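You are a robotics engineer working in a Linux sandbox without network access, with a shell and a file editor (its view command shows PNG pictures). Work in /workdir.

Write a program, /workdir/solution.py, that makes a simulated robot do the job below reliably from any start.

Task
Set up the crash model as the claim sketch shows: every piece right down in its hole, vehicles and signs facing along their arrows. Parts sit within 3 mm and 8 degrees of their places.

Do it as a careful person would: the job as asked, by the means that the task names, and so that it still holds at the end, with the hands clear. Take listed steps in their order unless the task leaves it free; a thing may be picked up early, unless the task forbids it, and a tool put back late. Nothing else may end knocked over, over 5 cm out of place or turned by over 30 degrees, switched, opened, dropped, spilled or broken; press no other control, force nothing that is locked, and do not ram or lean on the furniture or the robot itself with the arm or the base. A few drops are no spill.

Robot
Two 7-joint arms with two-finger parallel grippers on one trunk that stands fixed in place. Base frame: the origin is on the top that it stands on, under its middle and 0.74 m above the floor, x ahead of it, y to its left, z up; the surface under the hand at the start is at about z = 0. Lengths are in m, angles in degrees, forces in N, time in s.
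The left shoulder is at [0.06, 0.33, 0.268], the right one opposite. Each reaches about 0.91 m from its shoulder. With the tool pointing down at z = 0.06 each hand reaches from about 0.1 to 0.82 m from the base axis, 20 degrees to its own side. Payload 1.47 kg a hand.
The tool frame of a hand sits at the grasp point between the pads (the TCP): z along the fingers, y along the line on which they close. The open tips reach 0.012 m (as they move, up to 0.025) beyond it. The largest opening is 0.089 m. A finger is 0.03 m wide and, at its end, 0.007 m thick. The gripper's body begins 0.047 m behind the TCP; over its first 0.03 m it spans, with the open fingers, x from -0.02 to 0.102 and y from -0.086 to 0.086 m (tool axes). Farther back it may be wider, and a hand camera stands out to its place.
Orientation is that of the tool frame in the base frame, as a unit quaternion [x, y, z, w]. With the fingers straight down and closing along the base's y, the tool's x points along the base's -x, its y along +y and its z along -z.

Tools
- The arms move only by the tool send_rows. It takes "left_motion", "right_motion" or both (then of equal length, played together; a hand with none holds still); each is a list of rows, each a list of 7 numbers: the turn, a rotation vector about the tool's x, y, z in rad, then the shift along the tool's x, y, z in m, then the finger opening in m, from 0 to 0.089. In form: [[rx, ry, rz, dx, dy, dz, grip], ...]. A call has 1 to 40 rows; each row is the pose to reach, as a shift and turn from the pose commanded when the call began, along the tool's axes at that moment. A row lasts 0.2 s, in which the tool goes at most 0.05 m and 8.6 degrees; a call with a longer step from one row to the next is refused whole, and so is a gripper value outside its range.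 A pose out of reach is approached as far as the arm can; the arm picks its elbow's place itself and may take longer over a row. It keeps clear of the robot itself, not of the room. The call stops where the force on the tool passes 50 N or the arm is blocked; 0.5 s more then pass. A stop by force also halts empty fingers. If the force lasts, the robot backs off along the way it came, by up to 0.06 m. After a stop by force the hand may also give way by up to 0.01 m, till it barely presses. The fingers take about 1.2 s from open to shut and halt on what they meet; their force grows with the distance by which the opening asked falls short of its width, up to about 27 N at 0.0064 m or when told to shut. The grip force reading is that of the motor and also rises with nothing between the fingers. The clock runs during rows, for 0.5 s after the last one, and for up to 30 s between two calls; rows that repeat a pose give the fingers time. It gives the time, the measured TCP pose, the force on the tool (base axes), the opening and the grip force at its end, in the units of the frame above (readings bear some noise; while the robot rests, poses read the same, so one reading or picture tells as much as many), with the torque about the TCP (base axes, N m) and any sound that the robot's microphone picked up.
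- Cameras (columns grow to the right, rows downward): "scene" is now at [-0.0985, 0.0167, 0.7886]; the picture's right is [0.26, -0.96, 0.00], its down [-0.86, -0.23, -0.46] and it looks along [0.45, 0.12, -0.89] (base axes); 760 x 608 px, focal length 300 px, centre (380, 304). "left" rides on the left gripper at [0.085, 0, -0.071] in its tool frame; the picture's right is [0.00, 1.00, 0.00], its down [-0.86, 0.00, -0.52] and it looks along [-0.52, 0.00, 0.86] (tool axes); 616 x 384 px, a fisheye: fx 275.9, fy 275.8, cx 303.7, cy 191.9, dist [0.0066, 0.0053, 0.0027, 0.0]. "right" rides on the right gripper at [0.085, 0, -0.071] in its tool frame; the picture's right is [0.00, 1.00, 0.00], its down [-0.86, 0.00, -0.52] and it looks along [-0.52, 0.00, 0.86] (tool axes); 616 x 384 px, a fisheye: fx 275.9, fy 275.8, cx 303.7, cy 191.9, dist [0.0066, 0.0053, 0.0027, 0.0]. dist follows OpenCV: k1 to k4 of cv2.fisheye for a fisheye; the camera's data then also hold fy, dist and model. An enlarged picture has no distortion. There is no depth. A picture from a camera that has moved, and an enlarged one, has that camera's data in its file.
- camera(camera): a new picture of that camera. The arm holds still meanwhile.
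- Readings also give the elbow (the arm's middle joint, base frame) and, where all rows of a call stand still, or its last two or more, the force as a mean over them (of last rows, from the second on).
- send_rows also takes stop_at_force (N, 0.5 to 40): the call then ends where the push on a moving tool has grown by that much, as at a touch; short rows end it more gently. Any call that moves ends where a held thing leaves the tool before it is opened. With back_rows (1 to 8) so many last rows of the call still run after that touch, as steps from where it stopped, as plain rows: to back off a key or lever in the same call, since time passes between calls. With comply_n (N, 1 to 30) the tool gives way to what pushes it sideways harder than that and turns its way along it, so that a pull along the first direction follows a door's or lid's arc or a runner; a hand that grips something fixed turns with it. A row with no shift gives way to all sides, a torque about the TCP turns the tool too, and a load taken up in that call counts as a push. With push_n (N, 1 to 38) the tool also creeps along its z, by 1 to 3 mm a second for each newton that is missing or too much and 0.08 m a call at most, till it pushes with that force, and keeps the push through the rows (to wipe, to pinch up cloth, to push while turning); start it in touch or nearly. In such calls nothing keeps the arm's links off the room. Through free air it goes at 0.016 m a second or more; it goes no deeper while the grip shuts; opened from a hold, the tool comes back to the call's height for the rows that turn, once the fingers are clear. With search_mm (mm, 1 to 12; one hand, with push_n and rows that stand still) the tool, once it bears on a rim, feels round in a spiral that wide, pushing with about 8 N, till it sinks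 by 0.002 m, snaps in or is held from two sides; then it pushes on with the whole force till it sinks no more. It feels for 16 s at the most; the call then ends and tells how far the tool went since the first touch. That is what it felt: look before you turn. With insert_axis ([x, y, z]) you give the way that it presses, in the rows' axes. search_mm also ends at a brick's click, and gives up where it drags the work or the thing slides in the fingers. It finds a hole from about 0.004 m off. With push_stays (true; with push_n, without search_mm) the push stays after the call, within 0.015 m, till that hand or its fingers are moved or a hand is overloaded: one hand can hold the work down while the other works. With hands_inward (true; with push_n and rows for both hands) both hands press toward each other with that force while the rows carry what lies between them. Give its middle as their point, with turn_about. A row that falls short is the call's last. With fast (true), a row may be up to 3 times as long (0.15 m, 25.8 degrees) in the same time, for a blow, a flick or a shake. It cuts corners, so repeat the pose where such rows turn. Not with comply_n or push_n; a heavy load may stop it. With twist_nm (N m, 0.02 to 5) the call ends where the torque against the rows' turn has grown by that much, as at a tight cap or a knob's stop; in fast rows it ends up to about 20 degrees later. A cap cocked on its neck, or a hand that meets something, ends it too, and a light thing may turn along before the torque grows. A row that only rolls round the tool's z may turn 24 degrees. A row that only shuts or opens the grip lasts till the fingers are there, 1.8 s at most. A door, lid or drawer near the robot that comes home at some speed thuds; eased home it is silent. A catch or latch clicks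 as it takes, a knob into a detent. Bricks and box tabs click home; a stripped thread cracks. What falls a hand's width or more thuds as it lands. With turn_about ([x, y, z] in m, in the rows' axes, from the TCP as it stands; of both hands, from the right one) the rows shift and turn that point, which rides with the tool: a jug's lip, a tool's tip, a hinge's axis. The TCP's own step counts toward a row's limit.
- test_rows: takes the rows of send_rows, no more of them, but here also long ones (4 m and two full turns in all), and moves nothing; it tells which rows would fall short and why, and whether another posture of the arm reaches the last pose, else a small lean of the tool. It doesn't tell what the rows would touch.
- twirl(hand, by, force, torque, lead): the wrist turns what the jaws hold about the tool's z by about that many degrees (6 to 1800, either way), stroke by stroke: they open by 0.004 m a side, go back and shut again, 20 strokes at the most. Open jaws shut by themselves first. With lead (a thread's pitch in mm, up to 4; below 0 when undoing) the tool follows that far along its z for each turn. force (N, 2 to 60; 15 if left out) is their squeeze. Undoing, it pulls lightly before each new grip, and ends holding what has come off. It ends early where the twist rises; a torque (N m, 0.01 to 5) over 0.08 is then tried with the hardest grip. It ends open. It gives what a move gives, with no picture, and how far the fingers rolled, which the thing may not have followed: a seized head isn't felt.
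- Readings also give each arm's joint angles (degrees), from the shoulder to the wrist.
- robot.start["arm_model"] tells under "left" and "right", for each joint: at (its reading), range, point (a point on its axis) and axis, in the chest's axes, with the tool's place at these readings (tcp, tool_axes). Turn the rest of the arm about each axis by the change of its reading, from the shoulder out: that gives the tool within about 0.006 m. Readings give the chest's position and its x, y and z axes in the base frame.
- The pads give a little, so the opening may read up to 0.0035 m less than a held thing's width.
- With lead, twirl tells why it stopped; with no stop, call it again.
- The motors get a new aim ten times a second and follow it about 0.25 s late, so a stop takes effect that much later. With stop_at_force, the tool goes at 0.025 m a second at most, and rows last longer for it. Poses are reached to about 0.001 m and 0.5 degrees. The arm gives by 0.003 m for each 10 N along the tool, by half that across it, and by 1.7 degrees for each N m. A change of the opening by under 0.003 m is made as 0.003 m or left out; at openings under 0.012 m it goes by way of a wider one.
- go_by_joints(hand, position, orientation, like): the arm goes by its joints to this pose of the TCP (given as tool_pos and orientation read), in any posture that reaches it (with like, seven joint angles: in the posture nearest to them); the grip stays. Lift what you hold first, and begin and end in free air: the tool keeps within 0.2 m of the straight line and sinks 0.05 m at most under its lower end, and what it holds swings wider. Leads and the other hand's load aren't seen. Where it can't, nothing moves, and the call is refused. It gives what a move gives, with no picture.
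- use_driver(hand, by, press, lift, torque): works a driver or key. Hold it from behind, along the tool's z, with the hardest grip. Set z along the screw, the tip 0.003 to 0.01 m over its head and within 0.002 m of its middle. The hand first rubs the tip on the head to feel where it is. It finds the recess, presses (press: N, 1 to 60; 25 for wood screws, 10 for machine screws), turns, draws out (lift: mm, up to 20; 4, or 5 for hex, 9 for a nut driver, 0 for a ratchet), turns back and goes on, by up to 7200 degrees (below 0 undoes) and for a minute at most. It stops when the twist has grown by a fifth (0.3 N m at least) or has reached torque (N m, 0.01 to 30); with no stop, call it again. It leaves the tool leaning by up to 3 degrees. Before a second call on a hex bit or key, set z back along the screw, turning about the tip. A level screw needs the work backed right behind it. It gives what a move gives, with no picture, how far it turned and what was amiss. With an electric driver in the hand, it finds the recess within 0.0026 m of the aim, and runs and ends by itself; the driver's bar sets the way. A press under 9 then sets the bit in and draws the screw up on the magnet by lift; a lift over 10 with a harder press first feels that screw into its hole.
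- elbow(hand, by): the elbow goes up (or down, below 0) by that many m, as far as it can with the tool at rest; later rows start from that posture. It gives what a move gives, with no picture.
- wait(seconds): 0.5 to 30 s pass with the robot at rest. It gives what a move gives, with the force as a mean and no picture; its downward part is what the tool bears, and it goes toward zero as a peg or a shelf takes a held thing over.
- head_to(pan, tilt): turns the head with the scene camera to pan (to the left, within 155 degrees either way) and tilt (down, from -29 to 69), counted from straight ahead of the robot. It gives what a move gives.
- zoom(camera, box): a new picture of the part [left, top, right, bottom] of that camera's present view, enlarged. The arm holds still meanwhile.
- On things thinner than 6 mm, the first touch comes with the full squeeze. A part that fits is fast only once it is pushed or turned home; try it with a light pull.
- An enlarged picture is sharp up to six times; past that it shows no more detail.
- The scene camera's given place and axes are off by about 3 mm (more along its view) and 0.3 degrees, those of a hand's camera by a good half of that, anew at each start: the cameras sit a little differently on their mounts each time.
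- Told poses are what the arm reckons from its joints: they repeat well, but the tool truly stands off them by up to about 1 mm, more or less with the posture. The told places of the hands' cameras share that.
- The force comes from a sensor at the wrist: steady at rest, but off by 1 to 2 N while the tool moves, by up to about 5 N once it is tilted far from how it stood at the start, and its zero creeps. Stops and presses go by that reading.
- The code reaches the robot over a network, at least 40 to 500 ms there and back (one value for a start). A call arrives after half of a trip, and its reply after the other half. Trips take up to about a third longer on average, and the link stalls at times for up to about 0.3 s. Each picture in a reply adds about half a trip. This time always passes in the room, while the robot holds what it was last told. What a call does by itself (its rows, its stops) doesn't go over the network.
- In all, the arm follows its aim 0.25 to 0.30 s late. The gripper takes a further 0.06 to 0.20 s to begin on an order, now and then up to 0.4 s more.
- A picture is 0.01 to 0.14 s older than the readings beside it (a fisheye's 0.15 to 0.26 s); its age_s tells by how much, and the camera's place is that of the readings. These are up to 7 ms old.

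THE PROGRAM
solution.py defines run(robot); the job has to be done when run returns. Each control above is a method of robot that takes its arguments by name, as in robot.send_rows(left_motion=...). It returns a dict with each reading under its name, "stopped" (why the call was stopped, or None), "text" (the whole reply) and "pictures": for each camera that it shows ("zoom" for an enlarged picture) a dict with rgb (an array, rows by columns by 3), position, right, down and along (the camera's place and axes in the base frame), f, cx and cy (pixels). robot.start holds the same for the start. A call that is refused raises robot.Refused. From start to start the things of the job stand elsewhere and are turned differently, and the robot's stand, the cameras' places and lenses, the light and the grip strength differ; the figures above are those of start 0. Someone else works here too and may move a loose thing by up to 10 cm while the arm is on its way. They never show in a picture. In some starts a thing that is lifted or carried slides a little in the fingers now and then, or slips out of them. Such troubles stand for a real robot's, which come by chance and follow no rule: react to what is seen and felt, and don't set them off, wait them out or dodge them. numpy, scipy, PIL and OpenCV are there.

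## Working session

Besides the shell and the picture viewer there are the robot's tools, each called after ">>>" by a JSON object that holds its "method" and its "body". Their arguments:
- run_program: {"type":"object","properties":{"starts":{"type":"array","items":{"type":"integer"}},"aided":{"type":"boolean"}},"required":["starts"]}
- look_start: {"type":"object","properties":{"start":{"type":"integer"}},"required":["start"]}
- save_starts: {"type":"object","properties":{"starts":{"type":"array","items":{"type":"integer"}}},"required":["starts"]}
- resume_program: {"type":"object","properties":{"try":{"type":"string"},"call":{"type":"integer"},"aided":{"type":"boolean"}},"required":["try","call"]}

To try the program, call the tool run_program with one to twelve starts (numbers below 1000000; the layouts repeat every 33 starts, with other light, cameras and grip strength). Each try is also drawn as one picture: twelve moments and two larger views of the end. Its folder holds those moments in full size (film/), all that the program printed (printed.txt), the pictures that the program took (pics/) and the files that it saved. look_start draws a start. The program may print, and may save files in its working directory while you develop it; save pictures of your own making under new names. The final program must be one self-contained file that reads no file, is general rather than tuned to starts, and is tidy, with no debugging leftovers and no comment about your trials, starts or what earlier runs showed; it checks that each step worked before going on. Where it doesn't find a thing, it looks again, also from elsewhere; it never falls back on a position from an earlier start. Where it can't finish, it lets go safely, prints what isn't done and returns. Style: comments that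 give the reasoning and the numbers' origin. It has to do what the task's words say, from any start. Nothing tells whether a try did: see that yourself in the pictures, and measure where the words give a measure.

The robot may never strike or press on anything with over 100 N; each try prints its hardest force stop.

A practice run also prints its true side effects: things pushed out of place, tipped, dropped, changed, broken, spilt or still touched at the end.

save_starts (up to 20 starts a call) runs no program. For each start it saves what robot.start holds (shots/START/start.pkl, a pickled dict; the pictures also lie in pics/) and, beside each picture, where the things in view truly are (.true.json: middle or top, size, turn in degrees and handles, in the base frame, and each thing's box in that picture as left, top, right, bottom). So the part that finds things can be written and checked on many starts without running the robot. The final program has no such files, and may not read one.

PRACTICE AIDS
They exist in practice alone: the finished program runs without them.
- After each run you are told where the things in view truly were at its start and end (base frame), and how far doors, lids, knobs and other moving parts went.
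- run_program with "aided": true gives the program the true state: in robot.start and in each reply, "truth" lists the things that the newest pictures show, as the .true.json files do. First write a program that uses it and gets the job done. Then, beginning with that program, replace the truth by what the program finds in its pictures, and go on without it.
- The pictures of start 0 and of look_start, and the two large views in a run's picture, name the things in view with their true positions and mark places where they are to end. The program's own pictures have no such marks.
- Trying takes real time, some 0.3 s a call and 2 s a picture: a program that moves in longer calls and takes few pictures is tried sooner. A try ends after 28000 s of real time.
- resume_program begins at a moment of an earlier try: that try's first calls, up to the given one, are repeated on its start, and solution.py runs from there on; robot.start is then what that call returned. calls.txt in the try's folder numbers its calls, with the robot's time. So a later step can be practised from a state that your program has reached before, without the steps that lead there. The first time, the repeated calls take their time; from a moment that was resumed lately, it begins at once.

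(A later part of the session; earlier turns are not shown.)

```bash
cd /workdir; cat src/e_body.py src/f_world.py
```

```text
# ---------------------------------------------------------------- the robot's body

SIDES = {"left": 1, "right": -1}
# Links and joint ranges of the arms, as robot.start["arm_model"] tells them.
UPPER_ARM, FOREARM, HAND = np.array([[0.0525, 0, 0.293], [-0.0775, 0, 0.3425], [-0.076, 0, 0.2468]])
JOINT_LOW = np.radians([-175, -116, -175, -3, -175, -95, -175])
JOINT_HIGH = np.radians([175, 118, 175, 181, 175, 178, 175])
CAMERA = pose(np.column_stack([Y, unit([-0.856, 0, -0.517]), unit([-0.517, 0, 0.856])]), (0.085, 0, -0.071))
FULLY_OPEN = 0.0889


def shoulder(hand):
    return np.array([0.06, 0.33 * SIDES[hand], 0.268])


def about(axis, angles):
    return turn(np.multiply.outer(angles, axis))


def forward(hand, q):
    """Tool poses for rows of joint angles, and the balls (centres, radii) that enclose the arm's links."""
    s, q = -SIDES[hand], np.asarray(q).T
    R2 = about(Z, s * q[0]) @ about(Y, q[1])
    R3 = R2 @ about(Z, s * q[2])
    R4 = R3 @ about(Y, q[3])
    R6 = R4 @ about(Z, s * q[4]) @ about(Y, q[5])
    elbow = shoulder(hand) + R3 @ UPPER_ARM
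    wrist = elbow + R4 @ FOREARM
    tool = pose(R6 @ about(Z, s * q[6] + np.pi), wrist + R6 @ HAND)
    balls = [shoulder(hand) + R2 @ Z * d for d in (0.08, 0.14, 0.2)] + [elbow]
    balls += [elbow + R4 @ (FOREARM[0], 0, d) for d in np.arange(0.04, 0.31, 0.05)] + [wrist]
    balls += [carry(tool, -Z * d) for d in (0.27, 0.235, 0.2, 0.165)]
    return tool, np.stack(balls, -2)


# Radii of these balls: upper arm, elbow, forearm, wrist, and the hand's shank.
LINK_RADII = np.array([0.075] * 3 + [0.085] + [0.055] * 6 + [0.07] + [0.045] * 4)
BEYOND_ELBOW = np.s_[4:]


def arm_postures(hand, T):
    """All joint angles that reach a tool pose, with the last joint in steps of 3 degrees.

    That joint fixes the wrist's place, its distance the elbow's bend, and the wrist's cross axis,
    which stands square to the forearm, the plane of the arm.
    """
    s = -SIDES[hand]
    q7 = np.radians(np.arange(-171, 172, 3))
    R6 = T[:3, :3] @ about(Z, -s * q7 - np.pi)
    span = T[:3, 3] - R6 @ HAND - shoulder(hand)
    bend = (norm(span) ** 2 - UPPER_ARM @ UPPER_ARM - FOREARM @ FOREARM) / (2 * norm(UPPER_ARM) * norm(FOREARM))
    q4 = np.arccos(np.clip(bend, -1, 1)) + np.arctan2(*UPPER_ARM[::2]) - np.arctan2(*FOREARM[::2])
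    E = about(Y, q4)
    own, line, cross_axis = unit(UPPER_ARM + E @ FOREARM), unit(span), R6[:, :, 1]
    own_side = np.cross(Y, own)
    along = (cross_axis * line).sum(1)
    square = cross_axis - along[:, None] * line
    cosine = -(E[:, :, 2] * own).sum(1) * along / ((E[:, :, 2] * own_side).sum(1) * norm(square) + 1e-12)
    possible = (np.abs(bend) < 0.98) & (np.abs(cosine) < 1)
    found = []
    for swing, lean in product((1, -1), repeat=2):
        sine = swing * np.sqrt(np.maximum(1 - cosine ** 2, 0))
        side = cosine[:, None] * unit(square) + sine[:, None] * np.cross(line, unit(square))
        R3 = np.stack([side, np.cross(line, side), line], 2) @ np.stack([own_side, 0 * own + Y, own], 1)
        M = np.swapaxes(R3 @ E, 1, 2) @ R6
        found.append(np.column_stack([
            s * np.arctan2(lean * R3[:, 1, 2], lean * R3[:, 0, 2]), lean * np.arccos(np.clip(R3[:, 2, 2], -1, 1)),
            s * np.arctan2(lean * R3[:, 2, 1], -lean * R3[:, 2, 0]), q4,
            s * np.arctan2(-M[:, 0, 1], M[:, 1, 1]), np.arctan2(-M[:, 2, 0], M[:, 2, 2]), q7])[possible])
    q = np.vstack(found)
    return q[((q > JOINT_LOW + 6 * DEG) & (q < JOINT_HIGH - 6 * DEG)).all(1)]


def fingertip(opening):
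    """How far the tips reach beyond the TCP: the fingers swing on 55 mm links."""
    return np.sqrt(0.055 ** 2 - (0.035465 - (FULLY_OPEN - opening) / 2) ** 2) - 0.03004


PAD_WIDTH, PAD_LENGTH, PAD_CORNER = 30 * MM, 39 * MM, 4 * MM


def finger_parts(opening):
    """Pads first, then their links (mm, tool frame), as measured from pictures."""
    y, tip = opening / 2 / MM, fingertip(opening) / MM
    pad = np.vstack([lathe((4, 0), sides=12)[:, :2] + (x, tip - 4) for x in (-11, 11)] + [grid((-15, 15), (tip - 39,))])

    def link(half, *joints):
        discs = np.vstack([lathe((r, 0), sides=8)[:, :2] + (at_y, at_z) for at_y, at_z, r in joints])
        return prism(discs, (-half, half))[:, [1, 0, 2]]

    root, knee, knuckle = (y + 11, tip - 46, 8), (y + 25, tip - 61, 7), (0.73 * y + 47, tip - 80, 7)
    finger = [prism(pad, (y, y + 7)), box((-8, 8), (y + 7, y + 13), (tip - 48, tip - 10)), link(8, root, knee),
              link(7, knee, knuckle), link(14, root, (20, -72, 8)), link(7, knuckle, (35, -85, 8))]
    return [("black", part * (1, side, 1)) for part in finger for side in (1, -1)]


HAND_PARTS = [("white", np.vstack([box((-22, 22), (-50, 50), (-47,)), box((-33, 33), (-50, 50), (-110,)), lathe((38, -150))])),
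              ("black", box((-55, -30), (-15, 15), (-120, -80))), ("black", box((70, 102), (-22, 22), (-100, -65))),
              ("black", np.vstack([box((30, 40), (-15, 15), (-130, -115)), box((80, 90), (-15, 15), (-105, -90))]))]


@lru_cache(None)
def gripper_shape(opening_mm, with_camera):
    return Shape(finger_parts(opening_mm * MM) + HAND_PARTS[:4 if with_camera else 1])


@lru_cache(None)
def gripper_balls(opening_mm, fine):
    """Points on the gripper's edges and faces (or just its corners), and the room that each is to have."""
    points, room = [], []
    for k, solid in enumerate(gripper_shape(opening_mm, True).solids):
        pitch, margin = (4 * MM, 0) if k < 4 else (9 * MM, 2 * MM) if k < 12 else (11 * MM, 6 * MM)
        skin = solid.corners
        if fine:
            inner = grid(*(np.linspace(a, b, int((b - a) / pitch) + 2) for a, b in zip(skin.min(0), skin.max(0))))
            depth = (inner @ solid.planes[:, :3].T + solid.planes[:, 3]).max(1)
            skin = np.vstack([skin, solid.edge_points(pitch)[:, :3], inner[(depth < 1e-5) & (depth > -pitch / 2)]])
        skin = skin[np.unique(np.round(skin / (0.6 * pitch if k > 1 else MM)), axis=0, return_index=True)[1]]
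        points.append(skin)
        room.append(np.full(len(skin), margin))
    return np.vstack(points), np.concatenate(room)


def arm_shape(balls):
    """The arm's links as white solids, for what they hide in a picture."""
    skins = (balls[:, None] + 1.1 * LINK_RADII[:, None, None] * sphere(20)) / MM
    return Shape([("white", skins[list(link)].reshape(-1, 3)) for link in ((0, 2), (2, 3), (3, 4), (4, 9), (10, 11), (11, 14))])


# The arms' pedestals and the head's mast, which leans back to the scene camera.
PEDESTALS = [("white", lathe(*rings) + (60, y, 0)) for y in (330, -330)
             for rings in (((64, 0), (64, 12)), ((47, 0), (47, 170)), ((75, 170), (85, 270), (60, 335)))]
MAST = [("grey", lathe((56, 0), (56, 12))), ("black", box((-35, 65), (-32, 32), (0, 90))),
        ("grey", np.vstack([box((-30, 30), (-25, 25), (60,)), box((-170, -110), (-25, 25), (680,))]))]
TRUNK = Shape(PEDESTALS + MAST)


# ---------------------------------------------------------------- what stands where

# The pieces, in the order of the leaflet's steps.
KIT = ["car", "pickup", "van", "bus", "marker", "hydrant", "barrel", "barrel",
       "stop sign", "stop sign", "speed sign", "school sign", "tree", "tree", "lamp"]


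class Thing:
    """A shape with its pose, which is None while the thing is lost."""

    def __init__(self, kind, shape, T=None):
        self.kind, self.shape, self.T = kind, shape, T
        self.measured = False       # by a hand camera, from close by, leaving no doubt of kind and heading
        self.place = None           # the Place that it has been checked to sit in
        self.moves, self.failures = 0, 0

    @property
    def centre(self):
        return carry(self.T, self.shape.centre)

    def lose(self):
        self.T, self.measured, self.place = None, False, None


class Place:
    """A piece's pose in a hole of a slab or, with no slab, on level ground. `kind` is what the sketch wants there."""

    def __init__(self, slab, local, kind=None):
        self.slab, self.local, self.kind = slab, local, kind
        self.drawn = self       # the sketch's own place, of which this may be another heading

    @property
    def T(self):
        return self.slab.T @ self.local if self.slab else self.local

    def headings(self, any_way):
        places = [Place(self.slab, self.local @ quarter, self.kind) for quarter in QUARTER_TURNS[:4 if any_way else 1]]
        for place in places:
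            place.drawn = self
        return places


def holes_of(slab):
    return HOLE_POSES if slab.kind == "board" else pose(position=HOLDER_HOLES * MM)


class Block:
    """An obstacle: a box with its upright edges rounded by `disc`, grown all round by `ball`."""

    def __init__(self, T, half, disc=0.0, ball=0.0):
        self.T, self.half, self.disc, self.ball = T, np.array(half, float), disc, ball
        extent = np.abs(T[:3, :3]) @ self.half + ball
        self.bounds = np.concatenate([T[:3, 3] - extent, -T[:3, 3] - extent])

    def distance(self, points):
        """From points, given as three rows."""
        local = np.float32(self.T[:3, :3].T) @ points - np.float32(self.T[:3, 3] @ self.T[:3, :3])[:, None]
        x, y, z = np.abs(local) - np.float32(self.half - (self.disc, self.disc, 0))[:, None]
        side = np.sqrt(np.maximum(x, 0) ** 2 + np.maximum(y, 0) ** 2) + np.minimum(np.maximum(x, y), 0) - np.float32(self.disc)
        outside = np.sqrt(np.maximum(side, 0) ** 2 + np.maximum(z, 0) ** 2)
        return outside + np.minimum(np.maximum(side, z), 0) - np.float32(self.ball)


def rod(a, b, radius):
    a, b = np.asarray(a, float), np.asarray(b, float)
    return Block(pose(frame_along(unit(b - a)), (a + b) / 2), (0, 0, norm(b - a) / 2), ball=radius)


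@lru_cache(None)
def blocks_of(shape):
    """A thing's first three solids and its largest ones, each as a box or a cylinder."""
    if shape in (SKETCH, LEAFLET):
        return [Block(SHEET @ pose(position=(0, 0.148, -0.05)), (0.21, 0.15, 0.05))]
    blocks = []
    for k, solid in enumerate(shape.solids):
        low, high = solid.corners.min(0), solid.corners.max(0)
        half = (high - low) / 2
        if half.min() > MM and (k < 3 or (len(shape.solids) < 8 and solid.hull.volume > 2e-7)):
            radius = norm((solid.corners - (low + high) / 2)[:, :2]).max()
            is_disc = radius < 1.05 * half[:2].min()
            blocks.append(Block(pose(position=(low + high) / 2), half, half[:2].min() * is_disc))
    return blocks


def clearance(blocks, points, radii=0.0, enough=0.03):
    """Least distance (up to `enough`) from each set of balls (..., n, 3) to some obstacles."""
    least = np.full(points.shape[:-2], enough)
    if not points.size or not blocks:
        return least
    sets = np.ascontiguousarray(points.reshape(-1, *points.shape[-2:]).T, np.float32)
    radii = np.broadcast_to(radii, points.shape[-2])[:, None]
    reach = np.vstack([sets.max(2), -sets.min(2)]) + radii.T + enough
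    near = (np.array([block.bounds for block in blocks])[:, :, None] < reach).all(1)        # only these can matter
    for k in np.flatnonzero(near.any(1)):
        distance = blocks[k].distance(sets[:, near[k]].reshape(3, -1)).reshape(-1, sets.shape[2])
        least = np.minimum(least, (distance - radii[near[k]]).min(0).reshape(least.shape))
    return least


TRUNK_BLOCKS = [Block(pose(position=(0, 0, 0.006)), (0.056, 0.056, 0.006), 0.056),
                Block(pose(position=(0.015, 0, 0.045)), (0.05, 0.032, 0.045)), rod((0, 0, 0.06), (-0.14, 0, 0.68), 0.04)]
for _hand in SIDES:
    TRUNK_BLOCKS += [Block(pose(position=shoulder(_hand) * (1, 1, 0) + Z * z), (r, r, h), r)
                     for r, z, h in ((0.064, 0.006, 0.006), (0.05, 0.09, 0.09), (0.08, 0.25, 0.08))]
    TRUNK_BLOCKS.append(Block(pose(position=(-0.005, shoulder(_hand)[1], 0.04)), (0.03, 0.03, 0.04)))        # its plugs


class World:
    def __init__(self):
        self.board = Thing("board", BOARD)
        self.holders = [Thing("holder", HOLDER), Thing("holder", HOLDER)]
        self.sketch, self.leaflet = Thing("sketch", SKETCH), Thing("leaflet", LEAFLET)
        self.pieces = [Thing(kind, SHAPES[kind]) for kind in KIT]
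        self.places = []
        self.middle = 0.0       # y of the desk's middle

    def known(self, but=()):
        things = [self.board, *self.holders, self.sketch, self.leaflet, *self.pieces]
        return [thing for thing in things if thing.T is not None and thing not in but]

    def slabs(self):
        return [slab for slab in (self.board, *self.holders) if slab.T is not None]

    def ground(self, but=None):
        return Ground([(slab.shape, slab.T) for slab in self.slabs() if slab is not but])

    def on_desk(self, points):
        """Which points are over the part of the desk that lies before the stands."""
        inside = (points[:, 0] > -0.05) & (points[:, 0] < 0.64) & (np.abs(points[:, 1] - self.middle) < 0.62)
        inside &= clearance(TRUNK_BLOCKS, points[:, None]) > 4 * MM
        for stand in (self.sketch, self.leaflet):
            if stand.T is not None:
                local = carry(inverse(stand.T), points)
                inside &= (np.abs(local[:, 0]) > 0.225) | (local[:, 1] < 0.55 * local[:, 2])
        return inside

    def obstacles(self, but=()):
        """The things on the desk, the desk, the counter to its right, and what stands behind it."""
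        edge = self.middle - 0.6
        room = [((0, 0, -1), (2, 2, 1)), ((1.8, 0, 0), (1, 2, 1)), ((0, edge - 1, 0), (2, 1, 0.17)),
                ((0, edge - 1.08, 0), (2, 1, 0.36))]
        return [Block(pose(position=middle), half) for middle, half in room] + self.blocks(self.known(but))

    def blocks(self, things, but=None):
        """Things as obstacles; a piece not yet seen from close by is given 3 mm more."""
        return [Block(thing.T @ part.T, part.half, part.disc, 3 * MM * (thing in self.pieces and not thing.measured))
                for thing in things if thing.T is not None and thing is not but for part in blocks_of(thing.shape)]

    def shift(self, slab, T):
        """Gives a slab a new pose; what stands on it goes along."""
        if slab.T is not None:
            under = Ground([(slab.shape, slab.T)])
            for piece in self.pieces:
                if piece.T is not None and under.height(piece.centre[None])[0] > 0:
                    piece.T = T @ inverse(slab.T) @ piece.T
        slab.T = T


def flat_pose(thing, x, y, yaw):
    height = {"board": BOARD_TOP, "holder": HOLDER_TOP}.get(thing.kind, 0.0)
    return pose(about(Z, yaw), np.stack(np.broadcast_arrays(x, y, height), -1))


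def fit_flat(view, thing, T, reaches, doubt=0.02):
    """Fits the board, a holder or a stand, which all stand level, to its edges."""
    level = flat_pose(thing, *T[:2, 3], yaw_of(T))
    prior = stiffness([doubt, doubt, doubt / 10], [0.3 * DEG, 0.3 * DEG, doubt / 0.25])
    return fit_edges(thing.shape, T, view, prior, reaches, level)


def find_flat(view, thing, ground):
    """Searches the free desk for the board, a holder or a stand; gives a pose and its edge share."""
    shape = LEAFLET_AND_DESK if thing.kind == "leaflet" else thing.shape
    if thing.kind in ("board", "holder"):
        xs, yaws = np.arange(0.1, 0.55, 0.025), np.arange(0, 360, 10)
    else:        # a stand faces the robot from the back of the desk
        xs, yaws = np.arange(0.36, 0.7, 0.02), np.arange(-120, -59, 6)
    poses = flat_pose(thing, *grid(xs, np.arange(-0.7, 0.71, 0.025), yaws * DEG).T)
    pixels, _ = view.project(poses[:, :3, 3])
    in_view = (np.abs(pixels / view.size - 0.5) < 0.7).all(1)
    poses = poses[in_view & (ground.height(poses[:, :3, 3], -0.06 * (thing.kind == "holder")) == 0)]
    if not len(poses):
        return None, 0.0
    px = MM * view.f / np.median(norm(poses[:, :3, 3] - view.origin))

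    def score(poses, mm):
        if thing.kind == "holder":
            return view.holder_score(poses, 3 * mm * MM)
        return view.colour_score(shape, poses, round(mm * px))

    scores, fits = score(poses, 6), []
    for _ in range(6):
        T = poses[np.argmax(scores)]
        scores[(norm(poses[:, :3, 3] - T[:3, 3]) < 0.04) & (angle_between(poses, T) < 20 * DEG)] = -np.inf
        T, _ = climb(partial(score, mm=2), shape, T, [0.012, 0.012, 0], [0, 0, 4 * DEG], rounds=4)
        T, share = fit_flat(view, thing, T, [int(np.clip(mm * px, 3, 24)) for mm in (14, 8, 4, 2)])
        fits.append((share ** 2 * score(T[None], 2)[0], T, share))
    return max(fits, key=lambda fit: fit[0])[1:]


def colour_cast(view, board_pose):
    """Gains that even out a camera's colour cast and brightness, from the board's greys; None if too few show."""
    points = grid(np.arange(-175, 176, 5.0), np.arange(-130, 131, 5.0), (0,)) * MM
    paint = BOARD.colours[BOARD.cast(points + Z * 0.01, -Z)[1]]
    seen, shows = view.sample(carry(board_pose, points))
    usable = shows & np.isin(paint, [COLOUR_INDEX[name] for name in ("road", "paving", "white")]) & (seen.max(1) < 235)
    if usable.sum() < 100:
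        return None
    ratios = np.log(np.array(list(COLOURS.values()))[paint[usable]] / (seen[usable] + 1))
    brightness = np.percentile(ratios.mean(1), 65)        # glare brightens a part of the board
    return np.exp(np.median(ratios - ratios.mean(1, keepdims=True), 0) + np.clip(brightness, -0.25, 0.25))


def read_sketch(view, T, board):
    """The places that the sketch shows, or None if any symbol or arrow is in doubt.

    Each symbol is tried on each hole in each heading. Its merit is by how much it matches the
    picture better than the bare map does; the kit is then matched to the holes as a whole.
    """
    palette, plain = np.array(list(COLOURS.values()), float), Shape(printed(street_map(*MAP_COLOURS)))

    def bare(points):
        return palette[np.minimum(plain.colours[plain.cast(points + Z * 0.01, -Z)[1]], UNKNOWN - 1)]

    everywhere = grid(np.arange(-175, 176, 5.0), np.arange(-130, 131, 5.0), (0,)) * MM
    seen, shows = view.sample(carry(T @ MAP, everywhere))
    if shows.mean() < 0.9:
        return None
    gain = np.median(bare(everywhere)[shows] / (seen[shows] + 1), 0)
    merits, matches = {}, {}
    for kind in set(KIT):
        points, colours = symbol(kind)
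        on_map = carry(HOLE_POSES[:, None] @ QUARTER_TURNS, points).reshape(-1, 3)
        seen = gain * np.vstack([view.sample(carry(T @ MAP, part))[0] for part in np.array_split(on_map, 10)])
        drawn = np.minimum(norm(seen.reshape(len(HOLES), 4, -1, 3) - palette[colours]), 90)
        blank = np.minimum(norm(seen - bare(on_map)), 90).reshape(drawn.shape)
        merits[kind], matches[kind] = (blank - drawn).sum(2), (drawn < 60).mean(2)
    places = []
    for k, hole in zip(*linear_sum_assignment([merits[kind].max(1) for kind in KIT], maximize=True)):
        kind = KIT[k]
        order = np.argsort(-merits[kind][hole])
        lead = merits[kind][hole, order[0]] - merits[kind][hole, order[1]]
        log("read", kind, HOLES[hole], order[0], "match %.2f lead %.0f" % (matches[kind][hole, order[0]], lead))  #dbg
        if matches[kind][hole, order[0]] < 0.5 or (not is_round(kind) and lead < 1500):        # an arrow's head gives 5000
            return None
        places.append(Place(board, HOLE_POSES[hole] @ QUARTER_TURNS[order[0]], kind))
    return places


def printed_side(view, T):
    """1 if a sign's lettering is where this pose has it, -1 if it is on the other side, 0 if that doesn't show."""
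    towards = unit(carry(inverse(T), view.origin) - Z * 52 * MM)[0]
    face = grid((2.6 * np.sign(towards),), np.arange(-7, 7.1, 0.5), np.arange(48, 56.1, 0.5)) * MM
    colours, shows = view.sample(carry(T, face))
    if abs(towards) < 0.25 or shows.mean() < 0.9:
        return 0
    brightness, plane = np.log(colours[:, 1] + 12), np.column_stack([face[:, 1:], np.ones(len(face))])
    rough = np.std(brightness - plane @ np.linalg.lstsq(plane, brightness, rcond=None)[0])
    view.rough = rough  #dbg
    return int(np.sign(towards)) * (int(rough > 0.06) - int(rough < 0.035))        # grain alone gives about 0.015


class Sighting:
    """A pose in which a kind of piece may show in a view, fitted to the edges there."""

    def __init__(self, view, kind, ground, T):
        self.view, self.kind = view, kind
        self.T, self.share = settle(view, kind, ground, T)
        self.plain = kind not in SIGNS        # whether the view leaves no doubt which way it faces
        if kind in SIGNS:
            front = printed_side(view, self.T)
            self.plain = front != 0
            if front < 0:
                self.T, self.share = settle(view, kind, ground, self.T @ HALF_TURN)
        self.centre = carry(self.T, SHAPES[kind].centre)
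        self.gap = ground.gap_below(SHAPES[kind])(self.T)[0]
        self.weigh()

    def weigh(self):
        """Trust runs from 0 to 1: the edges must fit, the colours agree, and the piece rest on something.

        Of two rivals for the same pixels, the one that explains more of them has the higher merit.
        """
        evidence, area = evidence_for(self.view, self.kind, self.T)
        colours = np.clip(0.2 + 0.7 * evidence + 3 * max(self.share - 0.7, 0), 0, 1)        # glare spoils colours, not edges
        self.trust = self.share * colours / (1 + (self.gap / (9 * MM)) ** 4)
        self.merit = self.trust ** 2 * max(evidence + 0.5, 0.1) * area


def drawn_to_colours(view, kind, T, shift=4 * MM, spin=6 * DEG):
    """A pose moved to where the piece's colours are; they reach farther than its edges do."""
    px = view.f / norm(T[:3, 3] - view.origin)
    for scale in (1, 0.4):
        score = partial(view.colour_score, SHAPES[kind], blur=round(0.35 * shift * scale * px))
        T = climb(score, SHAPES[kind], T, scale * shift * np.array([1, 1, 0.2]), scale * spin)[0]
    return T


def polished(sighting, ground):
    """Tries again from near a sighting that fits only in part, as when windows are matched one too far along."""
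    view, kind = sighting.view, sighting.kind
    for _ in range(3):
        if not 0.25 < sighting.share < 0.8:
            break
        steps = [step * MM * X for step in (-10, -4, 4, 10) * (kind in VEHICLES)] + [0 * X]
        starts = [drawn_to_colours(view, kind, sighting.T)] + [sighting.T @ pose(position=step) for step in steps]
        best = max((Sighting(view, kind, ground, T) for T in starts), key=lambda other: other.merit)
        if best.merit < 1.05 * sighting.merit:
            break
        sighting = best
    return sighting


def with_rivals(sighting, ground):
    """A sighting and, for a vehicle, the half-turned poses that have much the same outline."""
    kind, rivals = sighting.kind, []
    if kind in VEHICLES and sighting.trust > 0.25:
        for axis in sighting.T[:3, :3].T:
            T = nudged(sighting.T, np.concatenate([0 * axis, np.pi * axis]), sighting.centre)
            rivals.append(Sighting(sighting.view, kind, ground, shifted(T, -Z * ground.gap_below(SHAPES[kind])(T)[0])))
        rivals.append(polished(max(rivals, key=lambda rival: rival.merit), ground))
    return [polished(sighting, ground) if sighting.trust > 0.25 else sighting, *rivals]


def sightings(view, kind, ground, allowed, any_way=False, count=4):
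    found = []
    for pixel in peaks(view, kind, allowed, count):
        options = guesses(view, kind, ground, pixel, any_way, 5 if any_way else 4)
        fitted = [Sighting(view, kind, ground, T) for T, score in options
                  if score > 0.5 * options[0][1] and evidence_for(view, kind, T)[0] > 0.25]
        if fitted:
            found += with_rivals(max(fitted, key=lambda sighting: sighting.merit), ground) + fitted
    return [sighting for sighting in found if allowed(sighting.centre[None])[0]]


def evidence_for(view, kind, T):
    """The mean colour evidence over the area within a piece's outline (what is hidden gives none), and that area."""
    shape = SHAPES[kind]
    centre = carry(T, shape.centre)
    area = shape.aspect(int(np.argmax(DIRECTIONS @ (T[:3, :3].T @ (view.origin - centre)))))[2]
    return view.colour_score(shape, T[None])[0] / (area * (view.f / view.project(centre)[1]) ** 2), area
```

```bash
cd /workdir; cat src/g_arm.py src/h_plan.py
```

```text
# ---------------------------------------------------------------- moving and looking

class Setback(Exception):
    """A step didn't work; the job goes on from what is known now."""


class NoWay(Setback):
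    """A move can't be planned; nothing has moved."""


class Rig:
    """The robot: its latest readings, its two arms and its cameras."""

    def __init__(self, robot, world):
        self.robot, self.world, self.state = robot, world, dict(robot.start)
        self.arms = {hand: Arm(self, hand) for hand in SIDES}
        self.gains = {camera: np.ones(3) for camera in ("scene", *SIDES)}
        self.lenses, self.scene_error = dict(robot.start["pictures"]), np.zeros(3)

    def call(self, control, **arguments):
        try:
            reply = getattr(self.robot, control)(**arguments)
        except self.robot.Refused as refusal:
            raise Setback(f"{control} was refused: {refusal}") from refusal
        self.state.update(reply)
        for arm in self.arms.values():
            if arm.load:
                arm.hold(arm.load, arm.held)
        if reply.get("stopped"):  #dbg
            log("  stopped:", control, reply["stopped"])  #dbg
        return reply

    def turn_head(self, pan):
        self.call("head_to", pan=pan, tilt=62)
        self.lenses["scene"] = self.call("camera", camera="scene")["pictures"]["scene"]

    def look(self, camera, point, focal):
        """A picture about a point, enlarged to that focal length (px), with all known things expected in it."""
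        lens = self.lenses[camera]
        size = np.array(lens["rgb"].shape[1::-1])
        if camera == "scene":
            local = carry(inverse(camera_pose(lens)), point)
            offset = local[:2] / local[2]
        else:
            local = carry(inverse(self.arms[camera].tool @ CAMERA), point)
            offset = unit(local[:2]) * np.arctan2(norm(local[:2]), local[2])        # a fisheye maps angles
        half = size / 2 * min(lens["f"] / focal, 1)
        middle = np.clip(lens["f"] * offset + (lens["cx"], lens["cy"]), half, size - half)
        box_ = [int(edge) for edge in (*(middle - half), *(middle + half))]
        picture = self.call("zoom", camera=camera, box=box_)["pictures"]["zoom"]
        error = self.scene_error if camera == "scene" else self.arms[camera].tool[:3, :3] @ self.arms[camera].camera_error
        view = View(picture, shifted(camera_pose(picture), error), self.gains[camera])
        view.name = camera
        view.body = [(TRUNK, pose())] + [part for arm in self.arms.values() for part in arm.parts(camera)]
        self.expect(view)
        keep(self, view, picture)  #dbg
        return view

    def expect(self, view, *but):
        """Readies a view for measuring some things: all the others are expected."""
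        view.expect(view.body + [(thing.shape, thing.T) for thing in self.world.known(but)])
        return view


def camera_pose(picture):
    axes = np.column_stack([picture["right"], picture["down"], picture["along"]])
    return pose(Rotation.from_matrix(axes).as_matrix(), picture["position"])


def between(A, B, shares):
    """Poses on the straight way from A to B."""
    shares = np.asarray(shares, float)[:, None]
    return pose(A[:3, :3] @ turn(shares * turn_of(A[:3, :3].T @ B[:3, :3])), A[:3, 3] + shares * (B[:3, 3] - A[:3, 3]))


def backed(T, distance):
    """A tool pose drawn back along its fingers."""
    return shifted(T, -np.asarray(distance)[..., None] * T[..., :3, 2])


class Arm:
    def __init__(self, rig, hand):
        self.rig, self.hand = rig, hand
        self.aim, self.grip = self.tool, FULLY_OPEN     # what was last commanded
        self.camera_error = np.zeros(3)
        self.load, self.held = None, None               # the piece in the fingers, and its pose in the tool

    @property
    def tool(self):
        state = self.rig.state
        return pose(Rotation.from_quat(state[f"{self.hand}_orientation"]).as_matrix(), state[f"{self.hand}_tool_pos"])

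    @property
    def joints(self):
        return np.radians(self.rig.state[f"{self.hand}_joint angles"])

    @property
    def gap(self):
        return self.rig.state[f"{self.hand}_finger_gap"]

    @property
    def other(self):
        return next(arm for arm in self.rig.arms.values() if arm is not self)

    def is_near(self, T):
        return norm(self.aim[:3, 3] - T[:3, 3]) < 0.03 and angle_between(self.aim, T) < 17 * DEG

    def hold(self, piece, held):
        self.load, self.held, piece.T = piece, held, self.tool @ held

    def parts(self, camera):
        """What of this arm can show in a camera's picture."""
        gripper = gripper_shape(round(self.gap / MM), camera != self.hand), self.tool
        return [gripper] if camera == self.hand else [gripper, (arm_shape(forward(self.hand, self.joints)[1]), pose())]

    def robot_blocks(self):
        """The rest of the robot, as obstacles."""
        tool, balls = forward(self.other.hand, self.other.joints)
        links = [rod(balls[a], balls[b], LINK_RADII[a]) for a, b in ((0, 2), (3, 4), (4, 9), (10, 11), (11, 14))]
        return TRUNK_BLOCKS + links + [Block(tool @ pose(position=(0.025, 0, -0.06)), (0.08, 0.087, 0.085))]

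    def posture(self, T, obstacles):
        """The most comfortable joint angles for a tool pose, and their cost; None if it can't be had.

        Postures with the elbow up and the wrist unflipped can all be reached from each other by rows.
        """
        q = arm_postures(self.hand, T)
        q = q[(np.abs(q[:, 2]) < 75 * DEG) & (np.abs(q[:, 4]) < 115 * DEG)]
        if not len(q):
            return None, np.inf
        room = clearance(obstacles, forward(self.hand, q)[1][:, BEYOND_ELBOW], LINK_RADII[BEYOND_ELBOW], 0.06)
        slack = np.minimum(q - JOINT_LOW, JOINT_HIGH - q)
        cost = (q[:, 2] / 0.8) ** 2 + (q[:, 4] / 1.8) ** 2 + (np.exp(-slack / (12 * DEG)) * 2).sum(1)
        cost += 2 * np.exp(-(q[:, 3] - 40 * DEG) / (12 * DEG))        # a stretched arm gives and can't follow
        cost += np.where(room > 8 * MM, 0.03 / np.maximum(room, MM) - 0.5, np.inf)
        return (q[np.argmin(cost)], cost.min()) if np.isfinite(cost.min()) else (None, np.inf)

    def send(self, poses, grip=None, **options):
        """Goes through these poses, a row for each; tells whether the last one was reached."""
        self.grip = self.grip if grip is None else float(np.clip(grip, 0, FULLY_OPEN))
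        steps = inverse(self.aim) @ np.array(poses)
        rows = np.column_stack([turn_of(steps[:, :3, :3]), steps[:, :3, 3], np.full(len(steps), self.grip)])
        reply = self.rig.call("send_rows", **{f"{self.hand}_motion": rows.tolist()}, **options)
        goal, tool = poses[-1], self.tool
        miss, twist = norm(tool[:3, 3] - goal[:3, 3]), angle_between(tool, goal)
        # Rows count from the commanded pose, which the tool misses by about 0.4 mm at random. Meeting
        # the reading part way averages that out; after a touch, the reading is all there is.
        self.aim = between(goal, tool, [0.4])[0] if miss < 1.2 * MM and twist < DEG and "push_n" not in options else tool
        if miss > 2 * MM and "push_n" not in options:  #dbg
            log("  missed by %.1f mm %.1f deg" % (miss / MM, twist / DEG), np.degrees(self.joints).round())  #dbg
        return not reply["stopped"] and miss < 5 * MM and twist < 2.5 * DEG

    def line(self, T, grip=None, step=0.04, **options):
        count = max(norm(T[:3, 3] - self.aim[:3, 3]) / step, angle_between(self.aim, T) / (8 * DEG))
        count = int(np.clip(np.ceil(count), 1, 40))
        return self.send(between(self.aim, T, np.arange(1, count + 1) / count), grip, **options)

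    def fingers(self, opening):
        self.send([self.aim], opening)

    def route(self, q_from, q_to):
        """Tool poses along the straight way in joint space, raised where things are in the way; or None."""
        count = int(np.abs(q_to - q_from).max() / (3 * DEG)) + 3
        tools, balls = forward(self.hand, np.linspace(q_from, q_to, count))
        points, room = gripper_balls(round(self.grip / MM), False)
        if self.load:
            points = np.vstack([points, carry(self.held, self.load.shape.corners)])
            room = np.pad(room, (0, len(points) - len(room)))
        points = np.concatenate([carry(tools, points), balls[:, -5:]], 1)
        room = np.concatenate([room, LINK_RADII[-5:]])
        things, lift = self.rig.world.obstacles([self.load]), np.zeros(count)
        if not self.load:        # an empty hand also keeps over anything that has been moved unseen
            things.append(Block(pose(), (2, 2, 0.085)))
        tight = np.arange(count)
        while len(tight):        # 25 mm is more than the arm cuts off a corner at these speeds
            tight = tight[clearance(things, points[tight] + lift[tight, None, None] * Z, room) < 25 * MM]
            lift[tight] += 0.01
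            if lift.max() > 0.35:
                return None
        way = np.concatenate([[0], np.cumsum(norm(np.diff(tools[:, :3, 3], axis=0)))])
        lift = (lift - np.maximum(np.abs(way - way[:, None]) - 0.03, 0)).max(1)
        raised = np.concatenate([points, balls[:, BEYOND_ELBOW][:, :-5]], 1) + lift[:, None, None] * Z
        room = clearance(self.robot_blocks(), raised, np.concatenate([room, LINK_RADII[BEYOND_ELBOW][:-5]]))
        if room.min() < min(room[0] - 3 * MM, room[-1] - 3 * MM, 0.015):
            return None
        return shifted(tools, lift[:, None] * Z)

    def follow(self, way):
        """Goes along closely spaced poses in rows as long as allowed (0.05 m, 8.6 degrees)."""
        dense = [self.aim]
        for T in way:
            count = int(max(norm(T[:3, 3] - dense[-1][:3, 3]) / 0.008, angle_between(T, dense[-1]) / (1.5 * DEG))) + 1
            dense += list(between(dense[-1], T, np.arange(1, count + 1) / count))
        rows = [dense[0]]
        for before, T in zip(dense, dense[1:]):
            if norm(T[:3, 3] - rows[-1][:3, 3]) > 0.045 or angle_between(T, rows[-1]) > 7.8 * DEG:
                rows.append(before)
        rows = rows[1:] + [dense[-1]]
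        for part in np.array_split(np.array(rows), (len(rows) - 1) // 21 + 1):        # 21 rows turn by less than half a turn
            if not self.line_up(part[0]) or not self.send(part):
                return False
        return True

    def line_up(self, T):
        """Makes sure that T is within one row."""
        return (norm(T[:3, 3] - self.aim[:3, 3]) < 0.049 and angle_between(T, self.aim) < 8.5 * DEG) or self.line(T)

    def travel(self, T, grip=None):
        """Goes to a tool pose in free air, if need be by way of a folded posture."""
        self.grip = self.grip if grip is None else min(grip, FULLY_OPEN)
        obstacles = self.rig.world.obstacles([self.load]) + self.robot_blocks()
        q, _ = self.posture(T, obstacles)
        if q is None:
            raise NoWay("a pose is out of reach")
        for attempt in range(2):
            way = self.route(self.joints, q)
            for lean in (0, 25, -25, 50, -50, 80, -80) * (way is None):
                halfway = (self.joints + q) / 2 * [1, 0, 0, 0, 0, 0, 1] + np.radians([lean, 0, 0, 115, 0, 65, 0])
                legs = self.route(self.joints, halfway), self.route(halfway, q)
                if legs[0] is not None and legs[1] is not None:
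                    way = np.concatenate(legs)
                    break
            if way is None:
                raise NoWay("no free way")
            arrived = self.follow([*way, T])
            self.check_load()
            if arrived:
                return
            if attempt == 0:
                self.unwind(obstacles)
        raise Setback("the arm didn't get there")

    def unwind(self, obstacles):
        """Rises a little and takes up a comfortable posture there, where rows have led the arm astray."""
        for rise in (0.08, 0.04, 0.0):
            T = shifted(self.tool, Z * rise * (self.tool[2, 3] < 0.2))
            q, _ = self.posture(T, obstacles)
            if q is not None:
                self.line(T)
                self.rig.call("go_by_joints", hand=self.hand, position=T[:3, 3].tolist(),
                              orientation=Rotation.from_matrix(T[:3, :3]).as_quat().tolist(), like=np.degrees(q).tolist())
                self.aim = self.tool
                return

    def check_load(self):
        """Shut fingers that have met tell that the piece has slipped out."""
        if self.load and self.gap < 2 * MM:
            piece, self.load = self.load, None
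            piece.lose()
            raise Setback(f"the {piece.kind} slipped out")

    @property
    def parking_pose(self):
        """High up and to its own side, where it hides little and is out of the other arm's way."""
        side = SIDES[self.hand]
        return pose(turn(Z * side * 45 * DEG) @ np.diag([1, -1, -1]), (0.27, 0.54 * side, 0.46))

    @property
    def parked(self):
        return norm(self.tool[:3, 3] - self.parking_pose[:3, 3]) < 0.02

    def park(self):
        if not self.parked:
            self.travel(self.parking_pose)


# ---------------------------------------------------------------- planning

STANDOFF = 0.07     # from this far back the camera sees a piece whole, past the fingertips
HOVER = 0.085       # a peg carried this high over a slab clears the tallest piece on it (72 mm)
TO_TAKE, TO_LET_GO = 6 * MM, 4 * MM     # how far each pad stands off a piece
STEEPEST = 68 * DEG     # leaning more than this, the gripper's body meets the desk
DOWN = np.diag([-1.0, 1, -1])


class Grip:
    """Ways to hold a piece at one width with one orientation of the tool: tool poses in the piece's frame."""

    def __init__(self, poses, width, costs):
        self.poses, self.width, self.costs = poses, width, costs
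        self.axes = poses[0, :3, :3]

    def turned(self, on_piece=np.eye(3), in_tool=np.eye(3)):
        return Grip(pose(on_piece) @ self.poses @ pose(in_tool), self.width, self.costs)


def pinches(kind, frame):
    """The grips that close along a frame's y axis, coming from all round it.

    The pads stop at the widest part between them. They hold well if they touch it at points that
    lie opposite each other, far apart, well within the pads and in line with the peg.
    """
    shape, landmark = SHAPES[kind], LANDMARKS[kind][1] * MM
    flat = shape.corners @ frame
    cells = grid(np.arange(-70, 71), (0,), np.arange(-75, 50)) * MM
    cells = cells[((cells >= flat.min(0) - MM) & (cells <= flat.max(0) + MM))[:, ::2].all(1)]
    bulge = np.array([0.1 - shape.cast((cells + side * 0.1 * Y) @ frame.T, -side * frame[:, 1])[0] for side in (1, -1)])
    cells, bulge = cells[np.isfinite(bulge).all(0)], np.float32(bulge[:, np.isfinite(bulge).all(0)])
    offsets = grid(np.arange(-17.5, 18, 2.5), np.arange(-5, 23, 2.5)) * MM
    grips = []
    for angle, height in product(np.arange(0, 360, 10) * DEG, [landmark] + [landmark / 2] * (kind in SIGNS)):
        axes = frame @ turn(Y * angle)
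        spots = np.float32((cells @ turn(Y * angle))[:, ::2])
        tips = np.float32(axes[2, ::2] * height + offsets)
        deep = tips[:, 1:] - spots[:, 1]
        corner = np.maximum(np.abs(spots[:, 0] - tips[:, :1]) - (PAD_WIDTH / 2 - PAD_CORNER), 0)
        inset = PAD_CORNER - np.hypot(corner, np.maximum(PAD_CORNER - deep, 0))
        stops = np.where(inset > -1.5 * MM, bulge[:, None], -1).max(2)        # a pad may land 1.5 mm off
        touch = (bulge[:, None] > stops[:, :, None] - 0.25 * MM).all(0) & (deep < PAD_LENGTH - 3 * MM)
        touch = touch * np.clip(inset / (3 * MM) - 0.33, 0, 1)
        area = touch.sum(1) + 1e-6
        middle = touch @ spots / area[:, None]
        spread = np.sqrt(np.maximum(touch @ (spots ** 2).sum(1) / area - (middle ** 2).sum(1), 0))
        contact = middle @ axes[:, ::2].T
        lever = norm(contact[:, :2]) + 0.1 * np.abs(contact[:, 2]) + 2 * MM        # side forces are about a tenth of the push
        cost = 0.6 * lever / (spread + MM) + 12 / area + ((tips[:, 1] - middle[:, 1]) / 0.02 - 0.65) ** 2
        widths = np.round(stops.sum(0) / MM)
        usable = (area > 4) & (deep.max(1) < 0.06) & (widths < 78)        # the palm is 72 mm behind the tips
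        for width in np.unique(widths[usable]):
            which = usable & (widths == width)
            tcp = np.column_stack([tips[:, 0], (stops[0] - stops[1]) / 2, tips[:, 1] - fingertip(width * MM)])
            grips.append(Grip(pose(axes, tcp[which] @ axes.T), width * MM, cost[which]))
    return grips


@lru_cache(None)
def grips_of(kind):
    if is_round(kind):
        return pinches(kind, DOWN)
    turns = [0 * Z, 90 * Z, 90 * X] if kind in VEHICLES else [yaw * Z for yaw in range(0, 180, 30)]
    grips = [grip for by in turns for grip in pinches(kind, turn(by * DEG) @ DOWN)]
    return grips + [grip.turned(in_tool=HALF_TURN[:3, :3]) for grip in grips]


def grips_for(piece):
    """A piece's grips. A round one is taken from any side, one of them with the pads level."""
    grips = grips_of(piece.kind)
    if not is_round(piece.kind):
        return grips
    axis = piece.T[:3, 2]
    level = (np.cross(Z, axis) if axis[2] < 0.95 else Y) @ piece.T[:3, :3]
    yaws = np.arctan2(level[1], level[0]) + np.arange(0, 360, 15) * DEG
    return [grip.turned(on_piece=R) for R in about(Z, yaws) for grip in grips if (piece.T[2, :3] @ R @ grip.axes)[2] < 0]


def lean_cost(axes):
    lean = np.arccos(np.clip(-axes[..., 2, 2], -1, 1))
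    return np.where(lean < STEEPEST, (lean / (45 * DEG)) ** 2, np.inf)


def crowding(obstacles, tools, opening, fine=False):
    """A cost for each tool pose that grows as the gripper nears something; endless under 1.2 mm."""
    points, margins = gripper_balls(round(opening / MM), fine)
    room = clearance(obstacles, carry(tools, points), margins, 15 * MM)
    return np.where(room > 1.2 * MM, 6 * MM / np.maximum(room, MM) - 0.4, np.inf)


def passage(obstacles, tool, width, play):
    """Crowding on the ways to and from a grip: open along the fingers, and shut straight up."""
    return max(crowding(obstacles, backed(tool, np.arange(0, STANDOFF, 0.023)), width + 2 * play, True).max(),
               crowding(obstacles, shifted(tool, np.array([[0], [0.02], [0.045]]) * Z), width, True).max())


class Plan:
    """An arm, its grip on a piece (the tool's pose in the piece's frame) and the place to put it."""

    def __init__(self, arm, piece, grip, width, place, cost):
        self.arm, self.piece, self.grip, self.width, self.place, self.cost = arm, piece, grip, width, place, cost


class Planner:
    def __init__(self, rig):
        self.rig, self.world = rig, rig.world

    def plan(self, piece, last_resort=False):
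        """The best next move for a piece, or None. It may already be in a hand."""
        holder = next((arm for arm in self.rig.arms.values() if arm.load is piece), None)
        grips = [Grip(inverse(holder.held)[None], holder.gap, np.zeros(1))] if holder else grips_for(piece)
        search = Search(self.rig, piece, grips, holder)
        for places in self.destinations(piece, last_resort or holder is not None):
            plan = search.best(places)
            if plan:
                return plan
        return None

    def destinations(self, piece, anywhere):
        """Lists of places: its own first, then such from which it can be taken better."""
        taken = [other.place for other in self.world.pieces]
        own = [place for place in self.world.places if place.kind == piece.kind and place not in taken
               and self.room_at(piece, place.T, loose_only=True) > 3 * MM]
        yield [turned for place in own for turned in place.headings(is_round(piece.kind))]
        if not anywhere and (not own or self.world.ground().seated(piece.T)):
            return
        holes = [Place(slab, T) for slab in self.world.slabs() for T in holes_of(slab)]
        holes = [hole for hole in holes if all(norm((hole.T - place.T)[:3, 3]) > 0.03 for place in self.world.places)]
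        holes = sorted(holes, key=lambda hole: -self.spot_merit(piece, hole.T[:3, 3]))[:4]
        yield [place for hole in holes for place in hole.headings(True) if self.room_at(piece, place.T) > 6 * MM]
        for R in self.better_postures(piece):
            yield self.free_spots(piece, R)

    def better_postures(self, piece):
        """Rotations to rest a piece in, on the way to upright; last, the one that it is in.

        The bus is too long to be held by its ends. From its side it gets to its wheels by way of its flat rear.
        """
        R = piece.T[:3, :3]
        if piece.kind in ("bus", "van") and R[2, 0] < 0.8 and R[2, 2] < 0.7:
            yield turn(Y * -90 * DEG)
        if piece.kind in VEHICLES and R[2, 2] < -0.5:
            yield from about(X, np.array([90, -90]) * DEG)
        rests = postures(piece.kind, False)
        yield R if is_round(piece.kind) and abs(R[2, 2]) < 0.5 else rests[np.argmax(rests[:, 2] @ R[2])]

    def room_at(self, piece, T, loose_only=False):
        """How near a piece would come to the others when it is lowered into that pose."""
        others = [other for other in self.world.pieces if other is not piece and not (loose_only and other.place)]
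        skin = carry(T, np.vstack([piece.shape.corners, piece.shape.edges[0][::5, :3]]))
        return clearance(self.world.blocks(others), skin + np.array([0, 0.02, 0.04])[:, None, None] * Z).min()

    def spot_merit(self, piece, points):
        """A good spot to put something down for a moment has room round it and is in easy reach."""
        tall = self.world.blocks([self.world.sketch, self.world.leaflet, *self.world.pieces], piece) + TRUNK_BLOCKS
        return clearance(tall, points[..., None, :] + 0.03 * Z, enough=0.15) - 0.1 * norm(points - (0.3, 0, 0))

    def free_spots(self, piece, R):
        """Places on level ground for a piece in that posture. Its top is not to point away from the robot."""
        ground, shape = self.world.ground(), piece.shape
        points = grid(np.arange(0.12, 0.48, 0.02), self.world.middle + np.arange(-0.52, 0.53, 0.02), (0,))
        around = ground.height(points[:, None] + (shape.radius + 0.02) * about(Z, np.arange(12) * 30 * DEG)[:, 0])
        points = (points + around[:, :1] * Z)[np.ptp(around, axis=1) == 0]
        merit, places = self.spot_merit(piece, points), []
        for _ in range(3):
            point = points[np.argmax(merit)]
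            merit[norm(points - point) < 0.09] = -np.inf
            for rotation in about(Z, np.arange(0, 360, 30) * DEG) @ R:
                T = pose(rotation, point - rotation @ shape.centre * (1, 1, 0) - Z * (shape.corners @ rotation[2]).min())
                if rotation[0, 2] < 0.3 and self.room_at(piece, T) > 0.01:
                    places.append(Place(None, T))
        return places


class Search:
    """Finds the cheapest grip, arm and place for a piece. The dear checks are only made where they could matter."""

    def __init__(self, rig, piece, grips, holder):
        self.rig, self.piece, self.holder = rig, piece, holder
        self.arms = [holder] if holder else list(rig.arms.values())
        self.obstacles = rig.world.obstacles([piece]) + TRUNK_BLOCKS
        axes = np.array([grip.axes for grip in grips])
        first = np.array([grip.costs.min() for grip in grips])
        self.extra = np.zeros(len(grips))
        if not holder:
            self.extra += lean_cost(piece.T[:3, :3] @ axes) + self.sight_cost(axes)
            # What has failed is not tried again in just the same way.
            self.extra += 0.5 * min(piece.failures, 3) * np.sin(5 * (piece.T[:3, :3] @ axes)[:, :, 0].sum(1) + 2 * piece.failures) ** 2
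        keep = np.isfinite(self.extra)
        self.grips = [grip for grip, kept in zip(grips, keep) if kept]
        self.axes, self.first, self.extra = axes[keep], first[keep], self.extra[keep]
        self.taking, self.reaching = lru_cache(None)(self.taking), lru_cache(None)(self.reaching)

    def sight_cost(self, axes):
        """Only its square peg tells how a round piece is turned. That shows when the camera is well off its axis."""
        if not is_round(self.piece.kind):
            return 0
        sight = axes @ unit(Z * 0.04 - CAMERA[:3, 3])
        return (np.maximum(55 * DEG - np.arccos(-sight[:, 2]), 0) / (15 * DEG)) ** 2

    def taking(self, g):
        grip = self.grips[g]
        if self.holder:
            return grip.costs
        return grip.costs + crowding(self.obstacles, self.piece.T @ grip.poses, grip.width + 2 * TO_TAKE)

    def reaching(self, arm, g):
        """The cost of an arm's posture at a grip, and of the way there."""
        if self.holder:
            return 0.0
        grip = self.grips[g]
        tool = self.piece.T @ grip.poses[np.argmin(self.taking(g))]
        detour = 0.7 * (not arm.other.parked) + 1.5 * (not arm.is_near(backed(tool, STANDOFF)))
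        return self.posture_cost(arm, tool, backed(tool, STANDOFF)) + detour

    def posture_cost(self, arm, *tools):
        cost = 0.0
        for tool in tools:
            cost = max(cost, 0.5 * arm.posture(tool, self.obstacles)[1]) if np.isfinite(cost) else cost
        return cost

    def best(self, places):
        best = Plan(None, None, None, None, None, np.inf)
        if not places or not self.grips:
            return None
        known = self.extra + lean_cost(np.array([place.T[:3, :3] for place in places])[:, None] @ self.axes)
        hope = known + self.first
        for p, g in zip(*np.unravel_index(np.argsort(hope, None), hope.shape)):
            if not hope[p, g] < best.cost:
                break
            grip, place, costs = self.grips[g], places[p], known[p, g] + self.taking(g)
            open_ = np.flatnonzero(costs < best.cost)
            if not len(open_) or min(self.reaching(arm, g) for arm in self.arms) + costs.min() >= best.cost:
                continue
            costs = costs[open_] + crowding(self.obstacles, place.T @ grip.poses[open_], grip.width + 2 * TO_LET_GO)
            for k in open_[np.argsort(costs)][:3 * (costs.min() < best.cost)]:
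                put = place.T @ grip.poses[k]
                cost = known[p, g] + grip.costs[k] + passage(self.obstacles, put, grip.width, TO_LET_GO)
                if not self.holder and cost < best.cost:
                    cost += passage(self.obstacles, self.piece.T @ grip.poses[k], grip.width, TO_TAKE)
                for arm in self.arms:
                    total = cost + self.reaching(arm, g)
                    if total < best.cost:
                        total += self.posture_cost(arm, put, shifted(put, Z * HOVER), backed(put, STANDOFF))
                    if total < best.cost:
                        best = Plan(arm, self.piece, grip.poses[k], grip.width, place, total)
                if np.isfinite(cost):
                    break
        return best if best.arm else None
```

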